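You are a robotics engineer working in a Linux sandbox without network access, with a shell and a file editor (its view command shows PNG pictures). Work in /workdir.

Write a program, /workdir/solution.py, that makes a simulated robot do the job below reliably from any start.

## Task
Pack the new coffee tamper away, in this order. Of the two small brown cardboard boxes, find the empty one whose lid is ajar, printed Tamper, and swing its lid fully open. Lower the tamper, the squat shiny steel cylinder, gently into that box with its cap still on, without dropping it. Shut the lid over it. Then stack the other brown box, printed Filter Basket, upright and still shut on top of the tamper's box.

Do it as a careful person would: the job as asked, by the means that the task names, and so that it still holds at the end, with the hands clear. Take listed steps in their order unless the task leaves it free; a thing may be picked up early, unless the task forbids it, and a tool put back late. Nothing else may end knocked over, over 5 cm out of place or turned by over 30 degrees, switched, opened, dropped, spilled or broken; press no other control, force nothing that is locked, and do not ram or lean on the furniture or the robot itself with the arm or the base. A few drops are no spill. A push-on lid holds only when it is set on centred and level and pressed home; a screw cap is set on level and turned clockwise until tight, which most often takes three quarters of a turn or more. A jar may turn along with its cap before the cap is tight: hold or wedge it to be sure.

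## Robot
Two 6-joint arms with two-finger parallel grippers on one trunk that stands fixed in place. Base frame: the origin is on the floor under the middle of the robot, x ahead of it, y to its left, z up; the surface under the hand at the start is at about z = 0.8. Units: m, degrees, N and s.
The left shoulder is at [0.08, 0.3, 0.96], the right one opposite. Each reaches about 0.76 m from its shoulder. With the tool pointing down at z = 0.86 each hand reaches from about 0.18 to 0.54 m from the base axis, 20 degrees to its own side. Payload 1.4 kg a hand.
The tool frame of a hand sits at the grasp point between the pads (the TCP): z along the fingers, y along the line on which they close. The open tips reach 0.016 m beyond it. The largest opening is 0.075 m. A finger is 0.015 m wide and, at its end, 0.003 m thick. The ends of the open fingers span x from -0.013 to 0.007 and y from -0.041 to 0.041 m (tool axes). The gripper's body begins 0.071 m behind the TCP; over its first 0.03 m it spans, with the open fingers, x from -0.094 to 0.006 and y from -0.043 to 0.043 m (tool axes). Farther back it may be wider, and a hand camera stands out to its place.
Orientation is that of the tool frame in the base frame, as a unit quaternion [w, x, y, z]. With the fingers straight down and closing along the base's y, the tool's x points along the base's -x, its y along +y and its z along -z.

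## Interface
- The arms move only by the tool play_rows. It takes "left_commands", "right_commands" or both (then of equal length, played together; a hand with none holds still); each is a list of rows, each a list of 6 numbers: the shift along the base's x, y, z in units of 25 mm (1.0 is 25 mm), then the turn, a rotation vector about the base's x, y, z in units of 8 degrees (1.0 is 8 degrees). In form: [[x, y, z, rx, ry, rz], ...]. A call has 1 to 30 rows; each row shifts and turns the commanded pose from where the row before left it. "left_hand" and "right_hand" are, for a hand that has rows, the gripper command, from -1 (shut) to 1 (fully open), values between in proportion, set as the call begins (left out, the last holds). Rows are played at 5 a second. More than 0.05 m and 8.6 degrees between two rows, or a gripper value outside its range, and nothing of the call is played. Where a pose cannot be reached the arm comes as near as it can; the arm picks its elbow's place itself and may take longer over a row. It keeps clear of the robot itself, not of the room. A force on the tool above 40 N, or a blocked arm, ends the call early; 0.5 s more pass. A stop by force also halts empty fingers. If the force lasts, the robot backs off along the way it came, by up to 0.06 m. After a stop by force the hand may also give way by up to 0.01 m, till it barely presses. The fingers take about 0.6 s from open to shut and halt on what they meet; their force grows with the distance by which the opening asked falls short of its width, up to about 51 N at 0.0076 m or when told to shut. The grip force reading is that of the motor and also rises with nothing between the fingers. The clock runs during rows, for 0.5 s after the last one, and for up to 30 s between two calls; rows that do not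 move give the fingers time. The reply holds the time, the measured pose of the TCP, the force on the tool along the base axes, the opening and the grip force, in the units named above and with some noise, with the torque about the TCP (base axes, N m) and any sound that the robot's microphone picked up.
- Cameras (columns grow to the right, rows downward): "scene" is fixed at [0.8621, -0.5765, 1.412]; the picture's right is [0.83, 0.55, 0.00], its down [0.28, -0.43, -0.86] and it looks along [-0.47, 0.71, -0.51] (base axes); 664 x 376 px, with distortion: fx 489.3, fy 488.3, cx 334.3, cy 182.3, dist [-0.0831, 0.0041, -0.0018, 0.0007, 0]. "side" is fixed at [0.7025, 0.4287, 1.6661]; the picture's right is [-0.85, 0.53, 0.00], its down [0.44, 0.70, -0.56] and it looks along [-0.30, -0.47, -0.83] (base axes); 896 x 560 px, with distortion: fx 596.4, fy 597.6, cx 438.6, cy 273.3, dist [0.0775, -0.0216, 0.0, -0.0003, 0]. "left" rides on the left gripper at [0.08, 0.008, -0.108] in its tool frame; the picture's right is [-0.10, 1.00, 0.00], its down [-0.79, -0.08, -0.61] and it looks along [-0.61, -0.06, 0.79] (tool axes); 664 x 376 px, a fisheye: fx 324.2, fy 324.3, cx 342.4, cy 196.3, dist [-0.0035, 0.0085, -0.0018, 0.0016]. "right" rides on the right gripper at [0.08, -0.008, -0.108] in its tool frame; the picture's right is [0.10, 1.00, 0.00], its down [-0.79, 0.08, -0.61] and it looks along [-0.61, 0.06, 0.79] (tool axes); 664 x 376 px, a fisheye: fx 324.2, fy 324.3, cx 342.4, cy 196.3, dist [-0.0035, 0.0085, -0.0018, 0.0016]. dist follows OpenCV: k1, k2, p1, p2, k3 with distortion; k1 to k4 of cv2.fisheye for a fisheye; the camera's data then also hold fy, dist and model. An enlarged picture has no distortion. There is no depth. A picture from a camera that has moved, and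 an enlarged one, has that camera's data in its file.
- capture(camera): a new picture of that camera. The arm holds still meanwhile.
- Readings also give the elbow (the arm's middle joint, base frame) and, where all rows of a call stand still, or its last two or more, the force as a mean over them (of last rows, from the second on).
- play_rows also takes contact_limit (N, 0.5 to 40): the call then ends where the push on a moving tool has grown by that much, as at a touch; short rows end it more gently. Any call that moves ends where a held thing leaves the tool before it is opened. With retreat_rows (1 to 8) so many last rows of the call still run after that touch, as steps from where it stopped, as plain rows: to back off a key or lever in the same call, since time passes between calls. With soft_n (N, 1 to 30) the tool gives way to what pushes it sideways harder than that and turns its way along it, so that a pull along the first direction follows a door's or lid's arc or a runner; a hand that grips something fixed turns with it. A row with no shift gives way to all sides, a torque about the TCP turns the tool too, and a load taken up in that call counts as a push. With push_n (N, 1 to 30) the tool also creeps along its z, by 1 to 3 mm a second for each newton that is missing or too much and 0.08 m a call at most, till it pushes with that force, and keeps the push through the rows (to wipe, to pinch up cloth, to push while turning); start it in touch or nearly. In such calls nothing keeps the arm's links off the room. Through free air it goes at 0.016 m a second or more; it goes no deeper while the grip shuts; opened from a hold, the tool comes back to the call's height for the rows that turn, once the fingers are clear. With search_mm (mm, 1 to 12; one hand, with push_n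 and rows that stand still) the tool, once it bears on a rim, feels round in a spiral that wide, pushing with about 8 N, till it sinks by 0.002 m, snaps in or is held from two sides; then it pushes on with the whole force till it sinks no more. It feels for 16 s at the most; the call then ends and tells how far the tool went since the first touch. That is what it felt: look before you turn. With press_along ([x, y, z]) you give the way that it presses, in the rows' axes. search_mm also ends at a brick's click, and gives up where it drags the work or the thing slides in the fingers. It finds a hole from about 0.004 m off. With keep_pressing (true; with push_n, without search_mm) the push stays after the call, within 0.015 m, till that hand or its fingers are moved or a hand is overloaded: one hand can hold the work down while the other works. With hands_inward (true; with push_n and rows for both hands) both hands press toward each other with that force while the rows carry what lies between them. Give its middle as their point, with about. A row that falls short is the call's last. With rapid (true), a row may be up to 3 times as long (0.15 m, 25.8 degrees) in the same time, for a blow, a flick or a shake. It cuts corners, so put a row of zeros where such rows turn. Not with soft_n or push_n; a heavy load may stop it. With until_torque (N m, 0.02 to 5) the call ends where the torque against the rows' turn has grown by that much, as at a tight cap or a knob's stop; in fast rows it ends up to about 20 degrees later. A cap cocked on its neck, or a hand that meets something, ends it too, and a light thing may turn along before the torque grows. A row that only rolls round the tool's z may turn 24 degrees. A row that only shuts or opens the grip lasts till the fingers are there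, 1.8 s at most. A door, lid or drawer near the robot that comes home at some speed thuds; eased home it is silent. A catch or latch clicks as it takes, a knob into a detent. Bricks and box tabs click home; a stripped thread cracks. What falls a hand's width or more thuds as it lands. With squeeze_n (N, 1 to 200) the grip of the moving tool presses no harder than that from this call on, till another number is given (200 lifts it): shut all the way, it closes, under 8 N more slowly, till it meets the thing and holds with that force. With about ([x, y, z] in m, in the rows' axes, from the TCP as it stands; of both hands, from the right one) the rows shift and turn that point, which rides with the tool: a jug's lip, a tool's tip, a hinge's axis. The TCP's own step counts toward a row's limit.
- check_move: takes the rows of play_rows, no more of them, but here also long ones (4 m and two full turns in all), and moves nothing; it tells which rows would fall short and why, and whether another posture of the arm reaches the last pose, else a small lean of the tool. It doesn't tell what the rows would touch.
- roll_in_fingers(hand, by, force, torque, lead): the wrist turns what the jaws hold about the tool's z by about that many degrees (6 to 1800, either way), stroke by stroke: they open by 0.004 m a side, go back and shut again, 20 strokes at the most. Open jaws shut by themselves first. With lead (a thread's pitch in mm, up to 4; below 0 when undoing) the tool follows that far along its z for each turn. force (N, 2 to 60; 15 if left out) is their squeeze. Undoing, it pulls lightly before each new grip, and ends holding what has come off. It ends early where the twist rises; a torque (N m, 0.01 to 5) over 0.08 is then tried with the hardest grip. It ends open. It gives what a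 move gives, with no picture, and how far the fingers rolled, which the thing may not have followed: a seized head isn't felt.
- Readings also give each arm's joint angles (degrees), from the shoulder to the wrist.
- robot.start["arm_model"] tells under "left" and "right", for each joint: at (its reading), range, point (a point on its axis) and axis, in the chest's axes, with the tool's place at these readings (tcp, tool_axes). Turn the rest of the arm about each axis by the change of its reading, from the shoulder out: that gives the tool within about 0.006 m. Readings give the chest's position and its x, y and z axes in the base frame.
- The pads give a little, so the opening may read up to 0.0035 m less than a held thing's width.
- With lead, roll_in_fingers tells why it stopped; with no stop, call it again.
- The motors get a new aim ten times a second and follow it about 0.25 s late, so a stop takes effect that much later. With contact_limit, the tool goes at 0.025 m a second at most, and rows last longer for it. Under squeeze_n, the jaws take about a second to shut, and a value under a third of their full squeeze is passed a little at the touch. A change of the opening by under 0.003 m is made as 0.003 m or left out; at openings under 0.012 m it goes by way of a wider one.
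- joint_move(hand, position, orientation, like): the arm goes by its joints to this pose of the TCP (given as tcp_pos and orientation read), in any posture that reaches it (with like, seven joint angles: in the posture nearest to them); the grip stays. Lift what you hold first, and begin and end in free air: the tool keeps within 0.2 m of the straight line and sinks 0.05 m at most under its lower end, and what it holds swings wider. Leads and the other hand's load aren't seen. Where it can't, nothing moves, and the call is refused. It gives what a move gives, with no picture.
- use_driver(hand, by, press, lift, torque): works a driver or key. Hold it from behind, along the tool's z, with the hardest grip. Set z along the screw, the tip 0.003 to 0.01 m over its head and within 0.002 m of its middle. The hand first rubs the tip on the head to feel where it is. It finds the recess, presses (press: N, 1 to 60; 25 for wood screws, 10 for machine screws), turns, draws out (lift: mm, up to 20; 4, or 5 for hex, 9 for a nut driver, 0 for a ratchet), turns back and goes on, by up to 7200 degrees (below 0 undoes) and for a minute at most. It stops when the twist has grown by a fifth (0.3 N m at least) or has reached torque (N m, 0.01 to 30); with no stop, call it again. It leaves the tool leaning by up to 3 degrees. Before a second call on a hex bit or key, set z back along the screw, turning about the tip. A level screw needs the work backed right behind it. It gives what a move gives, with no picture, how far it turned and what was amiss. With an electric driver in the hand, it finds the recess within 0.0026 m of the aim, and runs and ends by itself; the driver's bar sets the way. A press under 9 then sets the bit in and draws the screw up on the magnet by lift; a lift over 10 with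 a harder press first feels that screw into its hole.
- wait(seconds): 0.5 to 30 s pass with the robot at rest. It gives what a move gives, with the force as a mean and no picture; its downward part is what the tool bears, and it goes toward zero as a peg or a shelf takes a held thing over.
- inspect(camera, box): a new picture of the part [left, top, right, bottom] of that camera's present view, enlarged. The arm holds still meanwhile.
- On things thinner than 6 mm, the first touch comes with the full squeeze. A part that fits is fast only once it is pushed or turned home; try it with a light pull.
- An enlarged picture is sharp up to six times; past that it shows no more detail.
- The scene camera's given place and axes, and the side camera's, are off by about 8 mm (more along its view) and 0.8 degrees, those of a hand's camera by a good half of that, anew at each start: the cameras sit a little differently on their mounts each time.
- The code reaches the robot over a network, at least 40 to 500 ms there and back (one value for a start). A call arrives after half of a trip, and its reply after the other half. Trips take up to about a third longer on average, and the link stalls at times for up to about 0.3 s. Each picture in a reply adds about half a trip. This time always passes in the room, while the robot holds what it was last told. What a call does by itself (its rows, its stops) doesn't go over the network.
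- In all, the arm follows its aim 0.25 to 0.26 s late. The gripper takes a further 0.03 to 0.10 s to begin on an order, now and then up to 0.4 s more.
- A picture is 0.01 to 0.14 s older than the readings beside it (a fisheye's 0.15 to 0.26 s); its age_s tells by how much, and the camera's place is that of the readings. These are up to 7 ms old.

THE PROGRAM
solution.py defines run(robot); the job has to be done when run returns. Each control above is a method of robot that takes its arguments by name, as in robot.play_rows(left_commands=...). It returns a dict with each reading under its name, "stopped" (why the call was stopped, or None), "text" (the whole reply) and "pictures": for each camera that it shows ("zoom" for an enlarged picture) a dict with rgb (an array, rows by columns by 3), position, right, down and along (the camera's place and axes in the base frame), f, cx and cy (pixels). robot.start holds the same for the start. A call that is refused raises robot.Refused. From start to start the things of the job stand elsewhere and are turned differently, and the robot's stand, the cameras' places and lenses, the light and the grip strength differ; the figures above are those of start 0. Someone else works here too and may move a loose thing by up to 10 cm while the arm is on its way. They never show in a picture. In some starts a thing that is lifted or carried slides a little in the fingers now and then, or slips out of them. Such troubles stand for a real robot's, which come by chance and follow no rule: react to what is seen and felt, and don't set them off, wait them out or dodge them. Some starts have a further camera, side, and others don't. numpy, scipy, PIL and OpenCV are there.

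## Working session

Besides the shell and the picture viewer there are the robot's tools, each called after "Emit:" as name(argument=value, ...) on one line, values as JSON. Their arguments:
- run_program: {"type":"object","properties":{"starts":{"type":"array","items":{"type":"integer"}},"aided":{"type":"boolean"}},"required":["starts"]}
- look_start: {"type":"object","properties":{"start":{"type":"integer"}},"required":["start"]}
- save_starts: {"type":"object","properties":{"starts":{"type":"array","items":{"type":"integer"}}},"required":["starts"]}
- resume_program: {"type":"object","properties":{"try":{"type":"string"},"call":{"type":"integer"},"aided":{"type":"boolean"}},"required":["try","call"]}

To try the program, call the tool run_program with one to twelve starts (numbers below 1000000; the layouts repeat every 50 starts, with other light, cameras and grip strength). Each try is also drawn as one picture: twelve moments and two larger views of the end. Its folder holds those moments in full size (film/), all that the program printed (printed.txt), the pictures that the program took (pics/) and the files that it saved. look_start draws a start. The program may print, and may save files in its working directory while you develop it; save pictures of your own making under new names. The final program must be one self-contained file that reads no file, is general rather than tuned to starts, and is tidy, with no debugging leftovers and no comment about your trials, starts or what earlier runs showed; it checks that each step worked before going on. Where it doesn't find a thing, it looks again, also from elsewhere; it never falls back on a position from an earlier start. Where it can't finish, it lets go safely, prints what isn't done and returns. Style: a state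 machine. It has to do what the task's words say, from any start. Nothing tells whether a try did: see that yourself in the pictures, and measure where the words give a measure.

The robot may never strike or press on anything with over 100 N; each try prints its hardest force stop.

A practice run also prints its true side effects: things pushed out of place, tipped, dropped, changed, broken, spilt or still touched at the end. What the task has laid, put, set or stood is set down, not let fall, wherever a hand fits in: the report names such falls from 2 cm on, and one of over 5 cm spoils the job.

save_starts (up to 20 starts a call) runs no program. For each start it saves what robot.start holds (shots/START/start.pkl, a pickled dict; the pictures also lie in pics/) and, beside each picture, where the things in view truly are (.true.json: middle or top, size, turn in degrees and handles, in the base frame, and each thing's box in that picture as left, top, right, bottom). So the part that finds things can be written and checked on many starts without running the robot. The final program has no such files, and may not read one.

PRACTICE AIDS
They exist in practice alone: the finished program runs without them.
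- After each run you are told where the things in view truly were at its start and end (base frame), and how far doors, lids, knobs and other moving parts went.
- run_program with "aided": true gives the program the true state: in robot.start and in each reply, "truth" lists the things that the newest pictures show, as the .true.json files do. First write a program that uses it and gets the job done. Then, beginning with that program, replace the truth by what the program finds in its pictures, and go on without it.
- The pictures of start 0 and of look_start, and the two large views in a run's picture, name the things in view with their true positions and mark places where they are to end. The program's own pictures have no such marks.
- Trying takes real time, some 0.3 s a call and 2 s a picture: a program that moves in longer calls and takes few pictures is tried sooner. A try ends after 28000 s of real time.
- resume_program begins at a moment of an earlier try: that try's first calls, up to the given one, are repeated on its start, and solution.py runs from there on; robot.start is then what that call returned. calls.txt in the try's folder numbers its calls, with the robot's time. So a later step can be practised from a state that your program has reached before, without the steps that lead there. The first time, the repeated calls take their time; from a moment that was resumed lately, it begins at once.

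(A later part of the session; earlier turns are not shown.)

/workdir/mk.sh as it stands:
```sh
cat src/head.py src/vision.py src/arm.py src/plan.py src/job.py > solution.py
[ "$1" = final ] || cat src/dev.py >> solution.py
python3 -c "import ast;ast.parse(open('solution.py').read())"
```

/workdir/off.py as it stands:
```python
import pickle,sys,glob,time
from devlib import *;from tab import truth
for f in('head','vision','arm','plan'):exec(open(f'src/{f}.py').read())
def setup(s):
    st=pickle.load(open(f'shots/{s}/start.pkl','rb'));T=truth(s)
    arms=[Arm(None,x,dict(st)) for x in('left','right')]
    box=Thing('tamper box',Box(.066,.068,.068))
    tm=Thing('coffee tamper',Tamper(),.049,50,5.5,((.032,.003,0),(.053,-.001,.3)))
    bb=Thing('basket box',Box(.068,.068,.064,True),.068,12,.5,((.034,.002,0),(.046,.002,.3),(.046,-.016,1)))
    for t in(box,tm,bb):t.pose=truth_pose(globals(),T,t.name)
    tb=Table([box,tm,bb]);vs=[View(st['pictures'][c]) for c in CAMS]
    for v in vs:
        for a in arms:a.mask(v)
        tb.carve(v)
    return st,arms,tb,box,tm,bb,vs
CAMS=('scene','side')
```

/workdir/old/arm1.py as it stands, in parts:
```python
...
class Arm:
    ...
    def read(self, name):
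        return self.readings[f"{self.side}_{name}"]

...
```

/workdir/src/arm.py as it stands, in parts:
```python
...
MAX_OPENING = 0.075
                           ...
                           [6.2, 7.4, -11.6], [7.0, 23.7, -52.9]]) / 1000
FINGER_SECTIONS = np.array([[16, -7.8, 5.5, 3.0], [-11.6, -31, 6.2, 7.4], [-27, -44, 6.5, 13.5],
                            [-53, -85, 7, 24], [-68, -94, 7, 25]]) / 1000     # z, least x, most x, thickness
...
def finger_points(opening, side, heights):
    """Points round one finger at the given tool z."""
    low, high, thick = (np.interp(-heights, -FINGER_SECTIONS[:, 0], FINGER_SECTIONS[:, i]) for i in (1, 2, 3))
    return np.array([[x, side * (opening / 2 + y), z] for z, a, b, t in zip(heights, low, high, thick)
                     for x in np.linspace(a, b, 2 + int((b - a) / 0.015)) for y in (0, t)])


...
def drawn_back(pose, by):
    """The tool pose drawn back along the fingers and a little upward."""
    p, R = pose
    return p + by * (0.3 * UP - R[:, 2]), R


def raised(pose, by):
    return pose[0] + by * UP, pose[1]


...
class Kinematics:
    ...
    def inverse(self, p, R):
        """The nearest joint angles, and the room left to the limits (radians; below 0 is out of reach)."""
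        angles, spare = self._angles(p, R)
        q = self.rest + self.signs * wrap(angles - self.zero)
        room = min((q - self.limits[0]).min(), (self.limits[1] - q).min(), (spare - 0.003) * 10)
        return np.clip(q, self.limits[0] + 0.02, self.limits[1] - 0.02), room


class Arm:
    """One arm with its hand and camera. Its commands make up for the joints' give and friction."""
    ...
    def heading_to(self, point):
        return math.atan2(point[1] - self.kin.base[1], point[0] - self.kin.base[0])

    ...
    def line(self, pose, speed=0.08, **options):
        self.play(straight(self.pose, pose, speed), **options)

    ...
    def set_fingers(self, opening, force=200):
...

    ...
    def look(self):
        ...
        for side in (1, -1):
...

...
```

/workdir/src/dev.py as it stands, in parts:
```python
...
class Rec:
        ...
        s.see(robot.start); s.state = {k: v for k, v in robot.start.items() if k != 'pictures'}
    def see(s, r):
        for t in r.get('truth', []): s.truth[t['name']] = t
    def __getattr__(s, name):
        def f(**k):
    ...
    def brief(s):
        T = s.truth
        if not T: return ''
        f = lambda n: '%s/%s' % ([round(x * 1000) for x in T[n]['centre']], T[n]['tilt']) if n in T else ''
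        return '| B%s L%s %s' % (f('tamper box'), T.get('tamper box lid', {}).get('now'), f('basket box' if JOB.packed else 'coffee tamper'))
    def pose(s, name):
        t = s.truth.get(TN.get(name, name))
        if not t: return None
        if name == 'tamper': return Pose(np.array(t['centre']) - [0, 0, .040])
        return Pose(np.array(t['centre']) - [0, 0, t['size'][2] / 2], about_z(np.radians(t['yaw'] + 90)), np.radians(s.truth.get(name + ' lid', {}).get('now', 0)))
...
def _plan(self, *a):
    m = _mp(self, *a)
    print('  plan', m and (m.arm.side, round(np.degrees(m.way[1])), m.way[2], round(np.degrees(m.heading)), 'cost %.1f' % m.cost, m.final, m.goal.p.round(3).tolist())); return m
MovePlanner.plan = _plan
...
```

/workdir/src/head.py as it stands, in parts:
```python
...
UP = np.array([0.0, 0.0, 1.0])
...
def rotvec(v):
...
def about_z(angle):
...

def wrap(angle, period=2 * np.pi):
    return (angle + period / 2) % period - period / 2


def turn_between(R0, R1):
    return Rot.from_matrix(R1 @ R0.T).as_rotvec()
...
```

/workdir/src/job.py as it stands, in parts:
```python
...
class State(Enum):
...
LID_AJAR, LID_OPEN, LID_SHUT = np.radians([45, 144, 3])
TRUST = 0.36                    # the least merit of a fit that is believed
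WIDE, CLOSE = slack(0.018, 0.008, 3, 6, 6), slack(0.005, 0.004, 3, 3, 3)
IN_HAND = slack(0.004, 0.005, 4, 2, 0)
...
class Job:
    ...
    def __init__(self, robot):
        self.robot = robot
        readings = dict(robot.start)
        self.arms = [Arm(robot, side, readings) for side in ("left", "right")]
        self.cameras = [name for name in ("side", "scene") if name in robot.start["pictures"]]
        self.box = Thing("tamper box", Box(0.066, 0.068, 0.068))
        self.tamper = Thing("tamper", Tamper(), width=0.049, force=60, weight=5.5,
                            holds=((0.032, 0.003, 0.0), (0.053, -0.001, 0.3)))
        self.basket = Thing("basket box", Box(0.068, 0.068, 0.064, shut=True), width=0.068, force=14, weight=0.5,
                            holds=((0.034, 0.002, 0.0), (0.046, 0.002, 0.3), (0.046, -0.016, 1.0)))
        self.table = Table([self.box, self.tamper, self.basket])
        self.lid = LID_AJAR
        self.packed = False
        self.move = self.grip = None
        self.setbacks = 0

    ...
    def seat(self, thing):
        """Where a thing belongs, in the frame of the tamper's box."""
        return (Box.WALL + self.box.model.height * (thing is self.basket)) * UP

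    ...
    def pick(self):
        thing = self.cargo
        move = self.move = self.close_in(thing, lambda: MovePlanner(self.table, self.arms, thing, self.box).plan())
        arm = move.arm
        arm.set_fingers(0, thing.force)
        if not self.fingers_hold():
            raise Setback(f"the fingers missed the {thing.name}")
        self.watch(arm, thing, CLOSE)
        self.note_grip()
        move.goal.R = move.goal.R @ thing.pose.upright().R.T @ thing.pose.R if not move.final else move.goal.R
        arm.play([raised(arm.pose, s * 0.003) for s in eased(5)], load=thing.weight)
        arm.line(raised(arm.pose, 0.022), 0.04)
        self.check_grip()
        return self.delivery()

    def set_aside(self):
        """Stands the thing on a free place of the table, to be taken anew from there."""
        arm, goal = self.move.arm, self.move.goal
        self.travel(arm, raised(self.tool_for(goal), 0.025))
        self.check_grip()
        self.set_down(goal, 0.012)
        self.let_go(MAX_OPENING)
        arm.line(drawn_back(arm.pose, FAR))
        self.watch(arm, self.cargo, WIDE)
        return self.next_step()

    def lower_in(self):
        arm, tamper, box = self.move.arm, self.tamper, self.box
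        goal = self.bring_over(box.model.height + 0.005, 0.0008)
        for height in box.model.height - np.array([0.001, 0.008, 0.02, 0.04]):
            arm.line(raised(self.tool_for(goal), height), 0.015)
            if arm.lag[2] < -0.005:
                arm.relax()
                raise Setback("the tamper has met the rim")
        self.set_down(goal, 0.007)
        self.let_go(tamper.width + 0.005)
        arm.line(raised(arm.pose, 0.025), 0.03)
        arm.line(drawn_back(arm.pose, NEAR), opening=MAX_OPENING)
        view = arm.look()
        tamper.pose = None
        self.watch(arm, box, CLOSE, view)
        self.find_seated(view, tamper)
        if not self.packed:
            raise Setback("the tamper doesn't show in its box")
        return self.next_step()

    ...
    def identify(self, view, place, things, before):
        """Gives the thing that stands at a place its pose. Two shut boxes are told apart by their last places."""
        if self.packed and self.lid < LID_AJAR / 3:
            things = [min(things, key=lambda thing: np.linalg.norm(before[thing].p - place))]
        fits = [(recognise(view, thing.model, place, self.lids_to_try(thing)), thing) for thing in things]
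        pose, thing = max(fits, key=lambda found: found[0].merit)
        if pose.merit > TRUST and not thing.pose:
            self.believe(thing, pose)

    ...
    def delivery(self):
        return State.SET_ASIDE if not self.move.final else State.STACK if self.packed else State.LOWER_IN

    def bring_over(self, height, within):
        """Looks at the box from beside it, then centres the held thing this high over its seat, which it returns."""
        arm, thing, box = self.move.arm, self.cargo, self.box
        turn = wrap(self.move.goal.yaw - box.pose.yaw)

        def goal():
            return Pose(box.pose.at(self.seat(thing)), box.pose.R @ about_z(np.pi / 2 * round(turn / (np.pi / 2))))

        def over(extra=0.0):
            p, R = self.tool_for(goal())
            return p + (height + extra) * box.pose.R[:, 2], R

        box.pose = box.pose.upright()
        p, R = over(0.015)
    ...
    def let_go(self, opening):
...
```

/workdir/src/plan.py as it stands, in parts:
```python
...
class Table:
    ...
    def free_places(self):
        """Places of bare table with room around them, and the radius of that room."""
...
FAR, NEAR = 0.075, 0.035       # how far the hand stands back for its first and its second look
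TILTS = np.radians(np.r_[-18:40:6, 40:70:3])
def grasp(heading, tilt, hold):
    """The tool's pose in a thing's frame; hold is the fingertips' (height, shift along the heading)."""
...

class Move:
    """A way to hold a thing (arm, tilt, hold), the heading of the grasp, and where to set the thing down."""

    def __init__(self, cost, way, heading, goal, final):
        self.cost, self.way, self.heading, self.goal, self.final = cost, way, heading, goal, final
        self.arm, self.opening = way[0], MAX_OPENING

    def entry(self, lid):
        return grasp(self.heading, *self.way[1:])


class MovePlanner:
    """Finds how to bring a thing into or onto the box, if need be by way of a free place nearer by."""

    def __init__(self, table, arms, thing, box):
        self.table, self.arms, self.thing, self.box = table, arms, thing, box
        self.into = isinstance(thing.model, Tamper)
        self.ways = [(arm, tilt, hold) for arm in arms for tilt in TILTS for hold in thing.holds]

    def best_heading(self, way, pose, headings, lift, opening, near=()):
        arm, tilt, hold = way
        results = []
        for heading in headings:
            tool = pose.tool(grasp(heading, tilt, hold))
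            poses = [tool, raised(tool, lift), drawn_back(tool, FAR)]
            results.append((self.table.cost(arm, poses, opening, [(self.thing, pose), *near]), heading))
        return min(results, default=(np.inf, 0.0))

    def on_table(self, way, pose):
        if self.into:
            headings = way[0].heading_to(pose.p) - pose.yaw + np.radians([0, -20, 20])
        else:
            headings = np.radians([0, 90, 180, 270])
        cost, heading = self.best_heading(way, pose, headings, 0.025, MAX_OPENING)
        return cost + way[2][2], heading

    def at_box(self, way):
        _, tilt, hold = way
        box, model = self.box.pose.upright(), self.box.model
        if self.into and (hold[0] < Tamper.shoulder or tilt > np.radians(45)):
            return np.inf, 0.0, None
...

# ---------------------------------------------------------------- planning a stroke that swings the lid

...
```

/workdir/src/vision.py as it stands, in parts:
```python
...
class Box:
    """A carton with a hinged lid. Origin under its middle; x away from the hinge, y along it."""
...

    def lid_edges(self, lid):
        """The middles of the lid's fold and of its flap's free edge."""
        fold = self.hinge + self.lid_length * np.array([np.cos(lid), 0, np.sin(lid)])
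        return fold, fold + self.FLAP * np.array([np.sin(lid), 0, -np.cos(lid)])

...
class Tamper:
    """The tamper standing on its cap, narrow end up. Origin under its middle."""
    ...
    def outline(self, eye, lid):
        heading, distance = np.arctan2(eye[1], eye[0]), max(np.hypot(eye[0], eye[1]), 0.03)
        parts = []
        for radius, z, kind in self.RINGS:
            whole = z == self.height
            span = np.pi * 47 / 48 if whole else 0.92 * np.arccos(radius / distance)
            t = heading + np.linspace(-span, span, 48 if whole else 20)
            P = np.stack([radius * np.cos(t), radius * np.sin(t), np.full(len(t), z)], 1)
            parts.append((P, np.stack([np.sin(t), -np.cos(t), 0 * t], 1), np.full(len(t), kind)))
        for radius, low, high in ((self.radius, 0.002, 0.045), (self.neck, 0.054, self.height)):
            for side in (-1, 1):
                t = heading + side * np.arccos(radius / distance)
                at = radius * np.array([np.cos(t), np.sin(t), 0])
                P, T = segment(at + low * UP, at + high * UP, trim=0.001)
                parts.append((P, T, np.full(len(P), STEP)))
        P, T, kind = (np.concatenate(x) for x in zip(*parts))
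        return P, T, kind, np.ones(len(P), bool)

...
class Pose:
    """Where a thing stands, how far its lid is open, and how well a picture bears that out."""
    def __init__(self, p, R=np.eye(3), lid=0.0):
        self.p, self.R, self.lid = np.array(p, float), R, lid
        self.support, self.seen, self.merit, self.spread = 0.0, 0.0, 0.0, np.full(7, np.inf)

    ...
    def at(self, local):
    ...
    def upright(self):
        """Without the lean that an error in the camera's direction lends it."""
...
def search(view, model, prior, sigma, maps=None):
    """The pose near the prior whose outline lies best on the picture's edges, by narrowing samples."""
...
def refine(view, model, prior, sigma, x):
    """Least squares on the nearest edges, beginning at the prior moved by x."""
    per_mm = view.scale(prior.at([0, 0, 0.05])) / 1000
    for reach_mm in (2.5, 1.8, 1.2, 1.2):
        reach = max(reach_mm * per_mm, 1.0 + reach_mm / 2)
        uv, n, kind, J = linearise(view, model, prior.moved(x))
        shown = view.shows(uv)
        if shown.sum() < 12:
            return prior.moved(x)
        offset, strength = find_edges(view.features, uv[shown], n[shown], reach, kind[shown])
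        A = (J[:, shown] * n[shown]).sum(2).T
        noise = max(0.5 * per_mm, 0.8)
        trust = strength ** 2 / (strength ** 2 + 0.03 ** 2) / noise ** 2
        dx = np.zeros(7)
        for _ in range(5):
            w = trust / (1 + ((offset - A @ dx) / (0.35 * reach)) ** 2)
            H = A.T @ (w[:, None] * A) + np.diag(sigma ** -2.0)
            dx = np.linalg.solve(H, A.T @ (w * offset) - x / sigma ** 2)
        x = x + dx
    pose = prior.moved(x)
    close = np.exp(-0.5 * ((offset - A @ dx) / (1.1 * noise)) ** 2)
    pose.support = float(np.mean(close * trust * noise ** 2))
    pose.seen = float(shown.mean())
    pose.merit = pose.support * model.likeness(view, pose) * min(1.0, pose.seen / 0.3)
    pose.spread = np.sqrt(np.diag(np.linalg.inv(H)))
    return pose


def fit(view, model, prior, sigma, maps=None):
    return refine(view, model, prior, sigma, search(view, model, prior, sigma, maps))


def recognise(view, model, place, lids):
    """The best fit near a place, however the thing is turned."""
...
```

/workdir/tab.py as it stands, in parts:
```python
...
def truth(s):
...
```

```bash
cd /workdir && cat > fric.py <<'E'
import pickle,sys
for f in('head','vision','arm'):exec(open(f'src/{f}.py').read())
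np.set_printoptions(precision=2,suppress=True,linewidth=200,sign=' ',floatmode='fixed')
def table(run,side):
    log,st=pickle.load(open(run+'/log.pkl','rb'))
    rd=dict(st);a=Arm(None,side,rd)
    p,R=a.pose;D=[];q0=a.kin.inverse(p,R)[0];c0=q0
    for i,(name,k,s,pics) in enumerate(log):
        if name!='play_rows' or side+'_commands' not in k: continue
        for r in k[side+'_commands']:
            r=np.array(r);p=p+r[:3]*.025;R=rotvec(np.radians(r[3:]*8))@R
        rd.update(s)
        qc=a.kin.inverse(p,R)[0];q=a.kin.inverse(*a.pose)[0]
        D.append((i+1,np.degrees(qc-c0),np.degrees(q-q0),np.degrees(qc-q),np.degrees(q)));q0=q;c0=qc
    return D
if __name__=='__main__':
    for n,dc,dq,e,q in table(sys.argv[1],sys.argv[2]):
        if int(sys.argv[3])<=n<=int(sys.argv[4]):print(n,'dcmd',np.clip(dc,-9,9),'dq',np.clip(dq,-9,9),'e',e)
E
python3 fric.py runs/012_start0 left 13 60; python3 fric.py runs/012_start0 right 77 104
```

```text
13 dcmd [ 9.00  9.00 -9.00 -9.00 -0.74 -9.00] dq [ 9.00  9.00 -9.00 -9.00 -0.78 -9.00] e [ 0.11  0.51 -0.49 -0.45  0.25 -0.36]
15 dcmd [-1.29  1.86 -5.09  3.12  1.10 -2.13] dq [-1.00  1.85 -5.28  2.48  1.24 -2.13] e [-0.18  0.52 -0.30  0.19  0.11 -0.35]
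17 dcmd [ 0.64  3.13  7.80 -9.00  0.70 -0.32] dq [ 0.30  3.29  6.54 -9.00  0.35 -0.45] e [ 0.17  0.36  0.96 -0.93  0.47 -0.22]
18 dcmd [-0.04 -1.27  0.48 -0.61  0.36  0.41] dq [ 0.08  0.01  0.64 -0.80  0.51  0.30] e [ 0.06 -0.92  0.81 -0.74  0.32 -0.11]
19 dcmd [-0.27 -0.28 -0.80  0.69 -0.52 -0.45] dq [-0.17 -0.23 -0.04  0.03 -0.15 -0.13] e [-0.05 -0.97  0.05 -0.08 -0.06 -0.43]
21 dcmd [ 0.74  7.08  1.18 -6.71  1.05  0.69] dq [ 0.34  5.36  1.15 -6.19  0.36 -0.12] e [ 0.35  0.76  0.09 -0.60  0.64  0.38]
22 dcmd [ 0.18  0.51 -1.21  0.12  0.33  0.45] dq [ 0.22  0.86 -0.95 -0.17  0.57  0.26] e [ 0.30  0.41 -0.17 -0.31  0.40  0.57]
23 dcmd [-0.12 -1.59  1.14  0.63 -0.64  0.19] dq [ 0.03 -0.15  0.67 -0.05  0.04  0.52] e [ 0.15 -1.04  0.30  0.37 -0.27  0.24]
24 dcmd [-0.23 -0.19 -1.06  0.25 -0.28 -0.69] dq [-0.18 -0.31 -0.51  0.74 -0.48 -0.31] e [ 0.09 -0.92 -0.24 -0.12 -0.07 -0.13]
26 dcmd [ 0.46  0.88  1.04 -1.05  0.58  0.17] dq [ 0.28  0.11  0.24 -0.81  0.19 -0.00] e [ 0.27 -0.15  0.55 -0.36  0.32  0.03]
27 dcmd [-0.20 -0.02  0.03  0.76 -0.04  0.18] dq [-0.09 -0.09  0.19  0.40  0.01  0.14] e [ 0.16 -0.09  0.39  0.01  0.27  0.07]
28 dcmd [ 0.08  0.57 -0.87 -0.53 -0.08 -0.25] dq [-0.06  0.04 -0.05 -0.13 -0.15 -0.18] e [ 0.30  0.44 -0.42 -0.39  0.34  0.01]
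30 dcmd [-2.45  0.02 -5.92  5.82 -1.32 -1.89] dq [-2.10  0.22 -6.09  5.26 -0.92 -1.64] e [-0.05  0.24 -0.26  0.17 -0.07 -0.24]
31 dcmd [-2.86  1.82 -6.15  5.20 -1.51 -2.58] dq [-2.70  1.56 -6.21  5.23 -1.43 -2.40] e [-0.20  0.51 -0.20  0.14 -0.15 -0.42]
32 dcmd [-3.26  2.43 -5.04  2.64 -1.69 -2.83] dq [-3.21  2.44 -5.14  2.68 -1.63 -2.70] e [-0.25  0.49 -0.10  0.10 -0.22 -0.56]
33 dcmd [-2.95  2.97 -1.98 -1.31 -1.56 -2.63] dq [-3.12  3.11 -2.36 -0.27 -1.59 -2.96] e [-0.07  0.35  0.27 -0.94 -0.19 -0.23]
34 dcmd [-1.72  2.25  1.14 -2.83 -0.95 -1.29] dq [-1.66  1.74  1.56 -3.78 -0.66 -1.25] e [-0.14  0.86 -0.15  0.02 -0.47 -0.27]
35 dcmd [ 1.42 -2.14  0.00  1.58  0.70  1.28] dq [ 1.12  0.01 -0.59  2.17  0.32  0.67] e [ 0.16 -1.29  0.45 -0.58 -0.09  0.33]
36 dcmd [-0.88 -7.04 -3.53  8.48 -0.67 -0.45] dq [-0.38 -7.15 -3.24  7.88 -0.24  0.06] e [-0.33 -1.19  0.15  0.02 -0.52 -0.18]
38 dcmd [-9.00  9.00  8.48 -9.00 -9.00  9.00] dq [-9.00  9.00  8.32 -9.00 -9.00  9.00] e [-0.38  0.82  0.31 -0.64 -0.77  0.31]
40 dcmd [ 6.28 -4.19  7.85 -9.00  9.00  9.00] dq [ 5.81 -2.34  7.84 -9.00  9.00  9.00] e [ 0.09 -1.04  0.32 -0.43  0.22  0.21]
42 dcmd [ 0.89  9.00 -9.00 -0.40  2.23 -1.53] dq [ 0.65  8.56 -9.00 -0.55  1.92 -1.08] e [ 0.32  0.77 -0.23 -0.28  0.53 -0.24]
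43 dcmd [ 0.23  0.63  0.27  0.43  0.32 -0.07] dq [ 0.36  0.65 -0.16  0.20  0.68 -0.03] e [ 0.20  0.75  0.20 -0.05  0.17 -0.28]
44 dcmd [-0.38 -0.26  0.74 -0.34 -0.76 -0.05] dq [-0.17  0.00  0.16 -0.10 -0.41 -0.08] e [-0.02  0.49  0.78 -0.29 -0.18 -0.25]
46 dcmd [ 0.07  9.00 -9.00  5.78  0.79 -0.45] dq [ 0.06  9.00 -9.00  5.25  0.44 -0.16] e [-0.01  0.63 -0.17  0.24  0.18 -0.53]
47 dcmd [-0.12 -0.54 -0.21  0.24 -0.14 -0.29] dq [-0.13 -0.15 -0.65  0.56 -0.18 -0.60] e [-0.01  0.24  0.27 -0.08  0.22 -0.22]
48 dcmd [ 0.27  0.59  1.12 -0.78  0.23  0.67] dq [ 0.20  0.28  0.60 -0.32  0.45  0.17] e [ 0.06  0.54  0.78 -0.54  0.01  0.28]
49 dcmd [-0.34 -1.46 -0.90  0.03 -0.71  0.14] dq [-0.16 -0.22  0.32 -0.30 -0.25  0.34] e [-0.12 -0.70 -0.44 -0.21 -0.44  0.08]
51 dcmd [ 0.08 -0.79  1.85 -0.89 -0.34  0.17] dq [ 0.03 -0.29  0.98 -0.75 -0.48  0.02] e [-0.07 -1.19  0.43 -0.35 -0.30  0.23]
52 dcmd [ 0.00 -0.48  0.08 -0.10  0.46  0.15] dq [-0.01 -0.34  0.25 -0.14  0.18 -0.01] e [-0.06 -1.33  0.27 -0.31 -0.02  0.39]
53 dcmd [ 0.02 -0.12 -0.81  0.14 -0.13  0.16] dq [ 0.05 -0.20 -0.50  0.24 -0.00  0.51] e [-0.09 -1.24 -0.04 -0.40 -0.15  0.04]
54 dcmd [-0.13  0.37  1.03 -0.31 -0.13 -0.71] dq [-0.17  0.08  0.07 -0.12 -0.10 -0.52] e [-0.04 -0.95  0.91 -0.59 -0.17 -0.14]
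56 dcmd [-0.08 -2.85  7.08 -7.53 -0.44  0.65] dq [ 0.05 -2.24  6.80 -6.81 -0.02  0.15] e [-0.16 -1.56  1.18 -1.31 -0.59  0.35]
57 dcmd [-0.12 -0.28  0.33 -0.74 -0.28  0.14] dq [-0.15 -0.76  1.10 -1.39 -0.50  0.24] e [-0.14 -1.07  0.42 -0.66 -0.36  0.26]
58 dcmd [ 0.07  1.67 -1.44  1.12  0.61 -0.32] dq [ 0.04  0.10 -0.37  0.39  0.11 -0.02] e [-0.11  0.50 -0.65  0.06  0.14 -0.03]
59 dcmd [-0.04  0.37 -0.36  0.24  0.11 -0.23] dq [ 0.05  0.30 -1.13  0.51  0.34 -0.05] e [-0.20  0.57  0.11 -0.20 -0.09 -0.22]
77 dcmd [ 9.00  9.00 -9.00  4.78  0.56 -0.75] dq [ 9.00  9.00 -9.00  4.21  0.29 -0.89] e [ 0.31  0.60 -0.70  0.29  0.32  0.22]
79 dcmd [ 2.13 -1.53  2.91 -2.88 -0.04  1.09] dq [ 2.20 -0.37  1.66 -2.11 -0.04  0.75] e [ 0.24 -0.56  0.55 -0.48  0.32  0.56]
81 dcmd [-2.46 -2.12  9.00 -9.00 -3.66 -1.55] dq [-2.20 -2.45  9.00 -9.00 -3.40 -1.21] e [-0.02 -0.24  0.37 -0.50  0.06  0.22]
83 dcmd [ 1.74  9.00 -5.32 -0.10  2.55  1.08] dq [ 1.43  9.00 -4.59 -0.58  2.22  0.83] e [ 0.29  0.48 -0.35 -0.03  0.39  0.47]
84 dcmd [-0.08 -1.80  0.80  0.54 -0.13 -0.30] dq [-0.06 -0.49  0.11  0.60 -0.08 -0.06] e [ 0.27 -0.83  0.34 -0.09  0.34  0.23]
85 dcmd [ 0.09 -0.07  0.15 -0.89  0.13 -0.13] dq [ 0.21 -0.17  0.03 -0.49  0.33 -0.07] e [ 0.16 -0.74  0.46 -0.49  0.14  0.17]
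87 dcmd [ 0.00  0.00  0.00  0.00  0.00  0.00] dq [-0.10  0.01 -0.00  0.01 -0.38 -0.07] e [ 0.26 -0.74  0.47 -0.50  0.52  0.24]
89 dcmd [-0.00 -1.39 -2.08  1.11 -0.11  0.03] dq [ 0.07 -0.32 -0.28  0.74  0.09  0.06] e [ 0.19 -1.81 -1.34 -0.13  0.33  0.20]
90 dcmd [ 0.00 -1.77 -3.27  5.00  0.00  0.00] dq [ 0.03 -1.99 -3.07  4.95  0.05  0.14] e [ 0.15 -1.59 -1.53 -0.07  0.28  0.06]
92 dcmd [-8.17  9.00 -9.00  9.00  4.71  9.00] dq [-7.89  9.00 -9.00  9.00  4.75  9.00] e [-0.13 -2.02 -1.24 -0.37  0.24  0.23]
94 dcmd [ 9.00  9.00 -9.00  8.09  2.44  9.00] dq [ 9.00  9.00 -9.00  7.24  2.01  9.00] e [ 0.33 -0.39 -2.15  0.48  0.67  0.72]
95 dcmd [ 0.11 -0.25  3.15 -2.30  0.45  0.51] dq [ 0.23  0.36  1.86 -1.42  0.84  0.78] e [ 0.21 -1.00 -0.86 -0.40  0.28  0.45]
97 dcmd [ 0.12 -3.05  4.69 -3.33 -1.05 -0.77] dq [ 0.17 -1.38  4.37 -3.14 -0.46 -0.26] e [ 0.17 -2.68 -0.53 -0.58 -0.30 -0.06]
98 dcmd [-0.14 -0.64  0.28 -0.14 -0.15 -0.16] dq [-0.05 -0.58  0.26 -0.06 -0.18 -0.06] e [ 0.08 -2.74 -0.51 -0.66 -0.28 -0.16]
100 dcmd [ 0.16 -0.54  2.08 -1.65  0.07 -0.06] dq [ 0.09 -0.83  2.26 -1.75 -0.06 -0.04] e [ 0.15 -2.44 -0.70 -0.56 -0.15 -0.18]
101 dcmd [-0.09  1.42  1.60 -1.52  0.28 -0.02] dq [ 0.05 -0.00  1.32 -1.35  0.16 -0.08] e [ 0.01 -1.02 -0.42 -0.72 -0.03 -0.13]
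102 dcmd [-0.26  0.18  3.02 -2.89 -0.26  0.18] dq [-0.22  0.04  4.05 -3.66 -0.44 -0.04] e [-0.03 -0.88 -1.45  0.05  0.14  0.09]
103 dcmd [ 0.37  0.34  3.18 -3.70  0.74  0.30] dq [ 0.26  0.44  2.11 -2.68  0.68  0.18] e [ 0.09 -0.98 -0.39 -0.97  0.19  0.21]
104 dcmd [-0.37  0.66  4.62 -5.30 -0.75 -0.25] dq [-0.22  0.26  4.89 -5.39 -0.41  0.04] e [-0.06 -0.58 -0.65 -0.88 -0.15 -0.08]
```

```bash
cd /workdir && python3 - <<'E'
import re
def sub(f,a,b,n=1):
    s=open(f).read(); assert s.count(a)>=1,(f,a); open(f,'w').write(s.replace(a,b) if n==0 else s.replace(a,b,n))
open('ed.py','w').write('''def sub(f,a,b):
    f='src/'+f+'.py';s=open(f).read(); assert s.count(a)==1,(f,s.count(a),a); open(f,'w').write(s.replace(a,b))
def between(f,a,b,new):
    f='src/'+f+'.py';s=open(f).read(); assert s.count(a)==1,(f,s.count(a),a); i=s.index(a); j=s.index(b,i+1) if b else len(s); open(f,'w').write(s[:i]+new+s[j:])
''')
from ed import *
sub('head','\n\n\n\ndef wrap','\n\n\ndef wrap')
sub('arm','[[16, -7.8, 5.5, 3.0], [-11.6, -31, 6.2, 7.4], [-27, -44, 6.5, 13.5],','[[16, -7.8, 5.5, 3.0], [-11.6, -31, 6.2, 11.0], [-27, -44, 6.5, 15.5],')
sub('vision','whole = z == self.height\n','whole = z == self.height and eye[2] > z + 0.01\n')
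sub('vision','''def fit(view, model, prior, sigma, maps=None):
    return refine(view, model, prior, sigma, search(view, model, prior, sigma, maps))
''','''def fit(view, model, prior, sigma, maps=None):
    """The better of the fit that a search finds and the fit nearest to the prior."""
    fits = [refine(view, model, prior, sigma, x) for x in (search(view, model, prior, sigma, maps), np.zeros(7))]
    return max(fits, key=lambda pose: pose.merit - 0.01 * pose.surprise)
''')
sub('vision','self.support, self.seen, self.merit, self.spread = 0.0, 0.0, 0.0, np.full(7, np.inf)','self.support = self.seen = self.merit = self.surprise = 0.0')
sub('vision','    pose.spread = np.sqrt(np.diag(np.linalg.inv(H)))\n','    pose.surprise = float(((x / sigma) ** 2).sum())\n')
between('plan','class Move:','# ---------------------------------------------------------------- planning a stroke','''class Move:
    """A way to hold a thing (arm, tilt, hold) and the heading of the grasp; then how far the thing is to be turned
    against its seat, which is a free place on the table, or None for the tamper's box."""

    def __init__(self, cost, way, heading, turn, place):
        self.cost, self.way, self.heading, self.turn, self.place = cost, way, heading, turn, place
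        self.arm, self.opening = way[0], MAX_OPENING

    def entry(self, lid):
        return grasp(self.heading, *self.way[1:])


class MovePlanner:
    """Finds how to bring a thing into or onto the box, if need be by way of a free place nearer by."""

    def __init__(self, table, arms, thing, box):
        self.table, self.arms, self.thing, self.box = table, arms, thing, box
        self.into = isinstance(thing.model, Tamper)
        self.ways = [(arm, tilt, hold) for arm in arms for tilt in TILTS for hold in thing.holds]

    def best_heading(self, way, pose, headings, lift, opening, near=()):
        """The least cost and its heading; headings maps each to a cost of its own."""
        arm, tilt, hold = way
        results = []
        for heading, extra in headings.items():
            tool = pose.tool(grasp(heading, tilt, hold))
            poses = [tool, raised(tool, lift), drawn_back(tool, FAR)]
            results.append((extra + self.table.cost(arm, poses, opening, [(self.thing, pose), *near]), heading))
        return min(results, default=(np.inf, 0.0))

    def on_table(self, way, pose):
        if self.into:
            headings = way[0].heading_to(pose.p) - pose.yaw + np.radians([0, -20, 20])
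        else:
            headings = np.radians([0, 90, 180, 270])
        return self.best_heading(way, pose, dict.fromkeys(headings, way[2][2]), 0.025, MAX_OPENING)

    def at_box(self, way):
        _, tilt, hold = way
        box, model = self.box.pose.upright(), self.box.model
        pose = Pose(box.at(model.seat(self.into)), box.R)
        if not self.into:
            headings = dict.fromkeys(np.radians([0, 90, 180, 270]), 0.0)
            return self.best_heading(way, pose, headings, 0.03, MAX_OPENING, [(self.box, box)])
        if hold[0] < Tamper.shoulder or tilt > np.radians(45):
            return np.inf, 0.0
        room = {heading: self.finger_room(grasp(heading, tilt, hold)) for heading in np.radians(range(0, 360, 45))}
        headings = {heading: (max(0.002 - spare, 0) / 0.0012) ** 2 + ((tilt - 0.25) / 0.35) ** 2
                    for heading, spare in room.items() if spare > 0}
        return self.best_heading(way, pose, headings, 0.08, self.thing.width, [(self.box, box)])

    def finger_room(self, tool):
        """The room between the box's walls and the fingers as they let go of the tamper in it."""
        model, heights = self.box.model, np.arange(0.016, -0.012, -0.001)
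        fingers = np.vstack([finger_points(self.thing.width + RELEASE, side, heights) for side in (1, -1)])
        x, y, z = (model.seat(True) + tool[0] + fingers @ tool[1].T).T
        return np.minimum(model.a - abs(x), model.b - abs(y))[z < model.height].min() - model.WALL

    def plan(self, begun=None, direct=True):
        """The best move, or None; begun is a move whose grasp is already made."""
        start = self.thing.pose.upright()
        picks = {begun.way: (0.0, begun.heading)} if begun else {way: self.on_table(way, start) for way in self.ways}
        ends = {way: self.at_box(way) for way in self.ways}
        moves = [self.move(way, picks[way], ends[way], None) for way in picks if direct]
        first, second = (sorted(costs, key=lambda way: costs[way][0])[:4] for costs in (picks, ends))
        if np.isfinite(picks[first[0]][0] + ends[second[0]][0]):
            moves += self.by_way_of_table(first, second, picks, ends)
        return min((move for move in moves if move), key=lambda move: move.cost, default=None)

    @staticmethod
    def move(way, pick, end, place, extra=0.0):
        cost = pick[0] + end[0] + extra + 0.3 * way[0].resting
        if np.isfinite(cost):
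            return Move(cost, way, pick[1], end[1] - pick[1], place)

    def by_way_of_table(self, first, second, picks, ends):
        """Moves to a free place from which the thing can be taken anew and brought to the box."""
        spots, rooms = self.table.free_places()
        detour = np.linalg.norm(spots - self.thing.pose.p, axis=1) + np.linalg.norm(spots - self.box.pose.p, axis=1)
        extra = 1.0 + detour + np.maximum(0.1 - rooms, 0) / 0.04
        stretch = np.max([np.linalg.norm((spots - way[0].kin.base)[:, :2], axis=1) for way in (first[0], second[0])], 0)
        for i in np.argsort(extra + 20 * np.maximum(stretch - 0.48, 0))[:8]:
            for yaw in np.radians([0] if self.into else [0, 30, 60]):
                place = Pose(spots[i], about_z(yaw))
                onward = min(self.on_table(way, place)[0] + ends[way][0] for way in second)
                for way in first:
                    yield self.move(way, picks[way], self.on_table(way, place), place, extra[i] + onward - way[2][2])


''')
sub('plan','TILTS = ','RELEASE = 0.0025               # how far the fingers open inside the box\nTILTS = ')
sub('vision','''    def lid_edges(self, lid):''','''    def seat(self, inside):
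        """Where a thing stands in this box or on it."""
        return (0.002 if inside else self.height + 0.002) * UP

    def lid_edges(self, lid):''')
sub('job','(0.053, -0.001, 0.3)','(0.054, -0.003, 0.3)')
sub('job','return (Box.WALL + self.box.model.height * (thing is self.basket)) * UP','return self.box.model.seat(thing is self.tamper)')
sub('job','''        move.goal.R = move.goal.R @ thing.pose.upright().R.T @ thing.pose.R if not move.final else move.goal.R
''','')
sub('job','''        arm, goal = self.move.arm, self.move.goal
''','''        arm, place = self.move.arm, self.move.place
        goal = Pose(place.p, place.R @ about_z(self.move.turn))
''')
sub('job','''        self.let_go(tamper.width + 0.005)
        arm.line(raised(arm.pose, 0.025), 0.03)
        arm.line(drawn_back(arm.pose, NEAR), opening=MAX_OPENING)
''','''        self.let_go(tamper.width + RELEASE)
        down = arm.pose
        arm.line(raised(down, 0.022), 0.03)
        view, carried_along = arm.look(), Pose(box.pose.p + arm.pose[0] - down[0], box.pose.R, box.pose.lid)
        stayed, lifted = (fit(view, box.model, pose, IN_HAND).support for pose in (box.pose, carried_along))
        if lifted > stayed:
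            arm.line(down, 0.02)
            arm.set_fingers(0, 1)
            arm.line(raised(down, 0.022), 0.02)
        arm.line(drawn_back(arm.pose, NEAR), opening=MAX_OPENING)
''')
sub('job','return State.SET_ASIDE if not self.move.final else','return State.SET_ASIDE if self.move.place else')
sub('job','''        turn = wrap(self.move.goal.yaw - box.pose.yaw)

''','\n')
sub('job','about_z(np.pi / 2 * round(turn / (np.pi / 2))))','about_z(self.move.turn))')
sub('job','if pose.merit > TRUST and not thing.pose:','if pose.merit > SURE and not thing.pose:')
sub('job','TRUST = 0.36                    # the least merit of a fit that is believed','TRUST, SURE = 0.36, 0.48        # the least merit of a fit that is believed: where it was expected, and anywhere')
sub('dev',"m.final, m.goal.p.round(3).tolist())","m.place and m.place.p.round(3).tolist(), 'turn', round(np.degrees(m.turn)))")
sub('dev',"    def see(s, r):\n        for t in r.get('truth', []): s.truth[t['name']] = t","    def see(s, r):\n        s.fresh = {t['name'] for t in r.get('truth', [])}\n        for t in r.get('truth', []): s.truth[t['name']] = t")
sub('dev',"T[n]['tilt']) if n in T else ''","T[n]['tilt']) if n in s.fresh else '-'")
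sub('dev',"        if not t: return None","        if not t or t['name'] not in s.fresh: return None")
E
cat t_plan.py; sed -i 's/(.053,-.001,.3)/(.054,-.003,.3)/' off.py
```

```text
exec(open('off.py').read())
def dm(m,th):
    if not m:return 'NONE'
    g=m.entry(0);R=g[1];tilt=np.degrees(np.arcsin(-R[2,0]));tip=g[0]+R@TIP
    return '%s%3.0f h%2.0f c%4.1f%s'%(m.arm.side[0],tilt,tip[2]*1000,m.cost,'' if m.final else ' >(%.2f,%.2f)'%tuple(m.goal.p[:2]))
def ds(k):
    if not k:return 'NONE'
    return '%s t%2.0f o%3.0f %s'%(k.arm.side[0],np.degrees(np.arccos(-k.R[2,2])),np.degrees(k.overhang),'open' if k.opening else 'shut')
for s in range(int(sys.argv[1]),int(sys.argv[2])):
    st,arms,tb,box,tm,bb,vs=setup(s);t0=time.time();out=[]
    out.append(ds(plan_stroke(tb,arms,box,True)));box.pose.lid=np.radians(150)
    def mv(th):
        r=[]
        for i in range(3):
            m=MovePlanner(tb,arms,th,box).plan();r.append(dm(m,th))
            if not m or m.final:break
            th.pose=m.goal
        return ', '.join(r)
    out.append(mv(tm));tm.pose=None
    out.append(ds(plan_stroke(tb,arms,box,False)));box.pose.lid=0
    out.append(mv(bb))
    print(s,' | '.join(out),'%.0fs'%(time.time()-t0),flush=True)
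```

```bash
cd /workdir && python3 - <<'E'
s=open('t_plan.py').read()
s=s.replace("'' if m.final else ' >(%.2f,%.2f)'%tuple(m.goal.p[:2]))","' @%d'%(np.degrees(m.heading+m.turn)%360).round() if not m.place else ' >(%.2f,%.2f)'%tuple(m.place.p[:2]))")
s=s.replace("if not m or m.final:break","if not m or not m.place:break").replace("th.pose=m.goal","th.pose=Pose(m.place.p,m.place.R@about_z(m.turn))")
open('t_plan.py','w').write(s)
E
(python3 t_plan.py 0 25 > v/p1.txt &  python3 t_plan.py 25 50 > v/p2.txt; wait); cat v/p1.txt v/p2.txt | cut -d'|' -f1,2,4; sh mk.sh
```

```text
0 l t30 o -6 open | r 52 h37 c 2.8 >(0.31,0.04), r 18 h56 c 0.5 @225 | l 55 h39 c 0.2 @90 1s
1 r t38 o-12 shut | r 61 h60 c 4.2 >(0.51,-0.12), r 30 h57 c 2.4 @225 | l 61 h52 c 3.7 >(0.47,-0.04), r 49 h39 c 0.2 @180 2s
2 l t38 o  8 open | l 67 h60 c11.3 >(0.51,0.16), l 40 h58 c 5.0 @315 | l 55 h39 c 0.6 @0 1s
3 l t38 o -5 open | r 58 h60 c 3.8 >(0.55,-0.28), r 18 h56 c 0.5 @45 | l 55 h39 c 0.3 @270 1s
4 r t22 o-15 open | r 61 h60 c 2.5 >(0.47,-0.04), r 18 h56 c 0.5 @225 | l 43 h39 c 0.1 @180 2s
5 r t14 o  0 open | r 64 h60 c 2.7 >(0.55,-0.20), r 18 h56 c 0.5 @45 | l 61 h52 c 0.8 @0 1s
6 r t14 o -0 open | l 58 h60 c 2.6 >(0.51,-0.12), r 18 h56 c 0.4 @315 | l 46 h39 c 0.1 @180 1s
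7 r t14 o-11 open | l 61 h60 c 2.3 >(0.43,0.00), r 18 h56 c 0.5 @135 | l 55 h39 c 0.5 @0 1s
8 r t14 o 10 open | r 61 h60 c 2.6 >(0.43,0.00), r 18 h56 c 0.8 @45 | l 30 h37 c 1.6 >(0.43,0.00), r 40 h38 c 0.0 @0 2s
9 r t22 o -9 open | l 61 h60 c 4.2 >(0.47,-0.08), r 18 h56 c 0.5 @315 | l 52 h39 c 2.0 >(0.51,-0.04), r 43 h39 c 0.0 @270 2s
10 r t22 o -7 open | r 61 h60 c 3.3 >(0.43,0.00), r 18 h56 c 0.5 @225 | l 49 h39 c 0.2 @180 1s
11 l t62 o  3 open | r 61 h60 c 6.5 >(0.43,0.00), r 24 h57 c 2.2 @45 | NONE 1s
12 r t22 o-13 open | r 52 h37 c 2.2 >(0.39,0.04), r 18 h56 c 0.5 @225 | r 52 h39 c 0.1 @270 2s
13 r t14 o 11 open | l 67 h60 c 6.9 >(0.47,-0.04), r 18 h56 c 0.7 @45 | l 64 h52 c11.7 @270 1s
14 r t14 o -8 open | l 52 h59 c 3.2 >(0.47,-0.12), r 18 h56 c 0.5 @225 | l 52 h39 c 0.1 @180 1s
15 l t30 o -2 open | r 61 h60 c 2.6 >(0.35,0.04), r 18 h56 c 0.5 @315 | l 52 h39 c 0.0 @270 1s
16 l t46 o -3 shut | l 61 h60 c 5.4 >(0.43,0.00), r 30 h57 c 2.3 @315 | l 61 h52 c 2.1 @270 1s
17 r t14 o  4 open | r 64 h60 c 2.6 >(0.47,-0.04), r 18 h56 c 0.4 @315 | l 61 h52 c 0.9 @270 1s
18 r t14 o  3 open | r 64 h60 c 3.2 >(0.47,-0.04), r 18 h56 c 0.5 @315 | l 58 h52 c 1.1 @270 1s
19 r t22 o 18 open | l 61 h60 c 6.7 >(0.43,-0.04), r 36 h58 c 4.6 @45 | l 55 h39 c 2.0 >(0.43,0.04), r 49 h39 c 0.1 @0 2s
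20 r t14 o  1 open | l 61 h60 c 4.6 >(0.51,-0.04), r 24 h57 c 0.9 @315 | l 46 h39 c 0.2 @270 1s
21 r t38 o-10 shut | l 61 h60 c 6.2 >(0.47,0.00), r 30 h57 c 2.3 @225 | l 36 h38 c 1.7 >(0.43,-0.04), r 43 h39 c 0.1 @180 2s
22 r t30 o-13 shut | r 58 h60 c 3.1 >(0.43,-0.08), r 24 h57 c 1.4 @225 | l 52 h39 c 1.7 >(0.43,0.00), r 40 h38 c 0.1 @180 2s
23 r t22 o -6 shut | l 67 h60 c 7.1 >(0.47,0.04), r 24 h57 c 1.2 @135 | l 55 h51 c 0.6 @90 1s
24 r t22 o -4 shut | r 61 h60 c 2.3 >(0.51,-0.24), r 18 h56 c 0.4 @135 | l 52 h39 c 0.0 @90 1s
25 r t22 o -4 shut | l 61 h60 c 2.5 >(0.43,0.04), r 18 h56 c 0.6 @135 | l 49 h39 c 0.3 @0 1s
26 r t30 o -2 open | l 46 h59 c 4.0 >(0.43,-0.20), r 24 h57 c 1.1 @315 | l 61 h52 c 1.8 @270 1s
27 r t22 o -4 open | r 52 h37 c 2.2 >(0.47,-0.24), r 18 h56 c 0.5 @45 | l 61 h52 c 0.8 @0 1s
28 r t30 o-13 shut | r 52 h37 c 2.1 >(0.39,-0.16), r 18 h56 c 0.5 @225 | l 49 h39 c 1.9 >(0.35,-0.16), r 30 h37 c 0.1 @180 2s
29 r t22 o -5 shut | l 61 h60 c 4.0 >(0.39,-0.04), r 18 h56 c 0.5 @135 | l 52 h39 c 0.2 @90 2s
30 r t22 o -4 open | l 58 h60 c 3.4 >(0.43,0.16), l 18 h56 c 0.7 @315 | l 52 h39 c 0.1 @0 1s
31 r t14 o -5 open | r 55 h37 c 2.3 >(0.51,-0.24), r 18 h56 c 0.5 @45 | l 46 h39 c 0.2 @0 1s
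32 r t14 o  3 open | r 58 h60 c 2.5 >(0.55,-0.24), r 18 h56 c 0.5 @315 | l 46 h39 c 0.2 @270 1s
33 r t22 o  4 open | l 61 h60 c 3.7 >(0.35,0.08), r 18 h56 c 0.8 @45 | l 46 h39 c 0.1 @0 1s
34 r t22 o -6 shut | r 55 h59 c 2.4 >(0.47,-0.12), r 18 h56 c 0.5 @225 | l 40 h38 c 1.8 >(0.43,0.00), r 36 h38 c 0.2 @180 2s
35 r t30 o -5 open | l 61 h60 c 2.4 >(0.51,0.20), l 18 h56 c 0.5 @45 | l 52 h39 c 0.1 @0 1s
36 l t46 o-18 open | r 52 h37 c 2.5 >(0.55,-0.24), r 18 h56 c 0.5 @315 | l 52 h39 c 0.0 @270 1s
37 r t38 o-16 open | l 49 h37 c 7.0 >(0.39,-0.16), r 40 h58 c 5.2 @315 | r 52 h39 c 0.1 @270 1s
38 r t14 o -5 open | r 61 h60 c 2.3 >(0.43,0.00), r 18 h56 c 0.5 @45 | l 52 h39 c 0.0 @0 1s
39 r t22 o -0 open | l 58 h60 c 2.3 >(0.39,0.04), r 18 h56 c 0.5 @315 | r 52 h39 c 0.3 @270 2s
40 r t14 o  7 open | r 61 h60 c 2.3 >(0.47,-0.04), r 18 h56 c 0.5 @45 | l 61 h52 c 0.9 @0 2s
41 r t22 o -3 open | r 52 h37 c 2.1 >(0.43,-0.04), r 18 h56 c 0.5 @135 | l 46 h39 c 1.7 >(0.43,0.00), r 40 h38 c 0.1 @90 2s
42 r t14 o -8 open | l 49 h59 c 3.2 >(0.39,-0.04), r 18 h56 c 0.5 @225 | l 43 h39 c 0.2 @180 1s
43 r t30 o-13 open | r 61 h60 c 4.0 >(0.47,-0.04), r 24 h57 c 2.1 @45 | l 61 h52 c 3.0 >(0.47,0.00), r 40 h38 c 0.1 @90 2s
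44 l t38 o-15 open | r 64 h60 c 2.7 >(0.47,-0.04), r 18 h56 c 0.5 @315 | l 61 h52 c 0.9 @270 1s
45 r t14 o -6 open | l 61 h60 c 2.7 >(0.39,0.04), r 18 h56 c 0.5 @45 | NONE 1s
46 r t22 o -5 shut | l 61 h60 c 2.5 >(0.39,-0.04), r 18 h56 c 0.4 @225 | l 61 h52 c 1.5 @180 1s
47 r t22 o -6 shut | r 61 h60 c 2.6 >(0.51,-0.12), r 18 h56 c 0.6 @225 | r 52 h39 c 0.3 @180 1s
48 l t38 o -5 open | l 67 h60 c 8.3 >(0.55,0.00), r 30 h57 c 2.3 @315 | l 52 h39 c 0.0 @270 1s
49 r t38 o-14 open | l 64 h60 c 8.3 >(0.35,0.00), l 36 h58 c 4.5 @45 | l 52 h39 c 0.1 @0 1s
```

Emit:
run_program(starts=[0], aided=true)

```text
start 0: the program ran to its end; ended at 853 s after 447 calls; force stops 0; side effects: none; picture: runs/013_start0/film.png
truly, at the start (base frame, m): tamper box lid middle [0.422, -0.026, 0.894], turned to 44.3 degrees (shut 0.0, open 150.0); coffee tamper middle [0.651, 0.008, 0.845], turned -70.0 degrees; tamper box middle [0.417, -0.029, 0.834], turned 122.0 degrees; basket box middle [0.696, 0.19, 0.832], turned -74.0 degrees; tamping mat middle [0.56, -0.38, 0.803], turned -86.0 degrees; espresso cup middle [0.525, 0.46, 0.828], turned 180.0 degrees; espresso cup middle [0.54, 0.55, 0.828], turned 110.0 degrees; milk pitcher middle [0.651, 0.435, 0.847], turned 60.0 degrees; basket box lid middle [0.7, 0.191, 0.864], turned to -0.0 degrees (shut 0.0, open 150.0); teaspoon middle [0.715, -0.41, 0.807], turned -10.0 degrees; kitchen scale middle [0.58, -0.61, 0.809], turned -90.0 degrees; bubble wrap middle [0.644, 0.031, 0.803], its own corners [[0.595, 0.128, 0.809], [0.597, -0.067, 0.809], [0.703, -0.07, 0.803], [0.695, 0.129, 0.803]], 100% lying open; kitchen scale tare button middle [0.494, -0.665, 0.819], slid to -0.0 (shut 0.0, open 0.002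); tamper cap middle [0.651, 0.008, 0.818], turned -70.0 degrees; sugar bowl middle [0.74, -0.495, 0.82], turned -90.0 degrees
truly, at the end (base frame, m): tamper box lid middle [0.414, -0.031, 0.868], turned to -0.0 degrees (shut 0.0, open 150.0); tamper box middle [0.418, -0.029, 0.834], turned 122.0 degrees; basket box middle [0.691, 0.194, 0.832], turned -79.0 degrees; espresso cup middle [0.525, 0.46, 0.828], turned 180.0 degrees; tamping mat middle [0.56, -0.38, 0.803], turned -86.0 degrees; espresso cup middle [0.54, 0.55, 0.828], turned 110.0 degrees; milk pitcher middle [0.651, 0.435, 0.847], turned 60.0 degrees; kitchen scale tare button middle [0.494, -0.665, 0.819], slid to -0.0 (shut 0.0, open 0.002)
truly, parts that move: tamper box lid turns from 0 (shut) to 150 (open) degrees: 44.3 at the start, -0 to 150 on the way, -0 at the end; basket box lid turns from 0 (shut) to 150 (open) degrees: -0 at the start, -0 to -0 on the way, -0 at the end; kitchen scale tare button slides from 0 (shut) to 2 (open) mm: -0 at the start, -0 to -0 on the way, -0 at the end; brew lever turns from 0 (shut) to 62 (open) degrees: -0 at the start, -0 to -0 on the way, -0 at the end; steam wand turns from 0 (shut) to 55 (open) degrees: -0 at the start, -0 to -0 on the way, -0 at the end; steam knob turns from 0 (shut) to 120 (open) degrees: 0 at the start, 0 to 0 on the way, 0 at the end
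```

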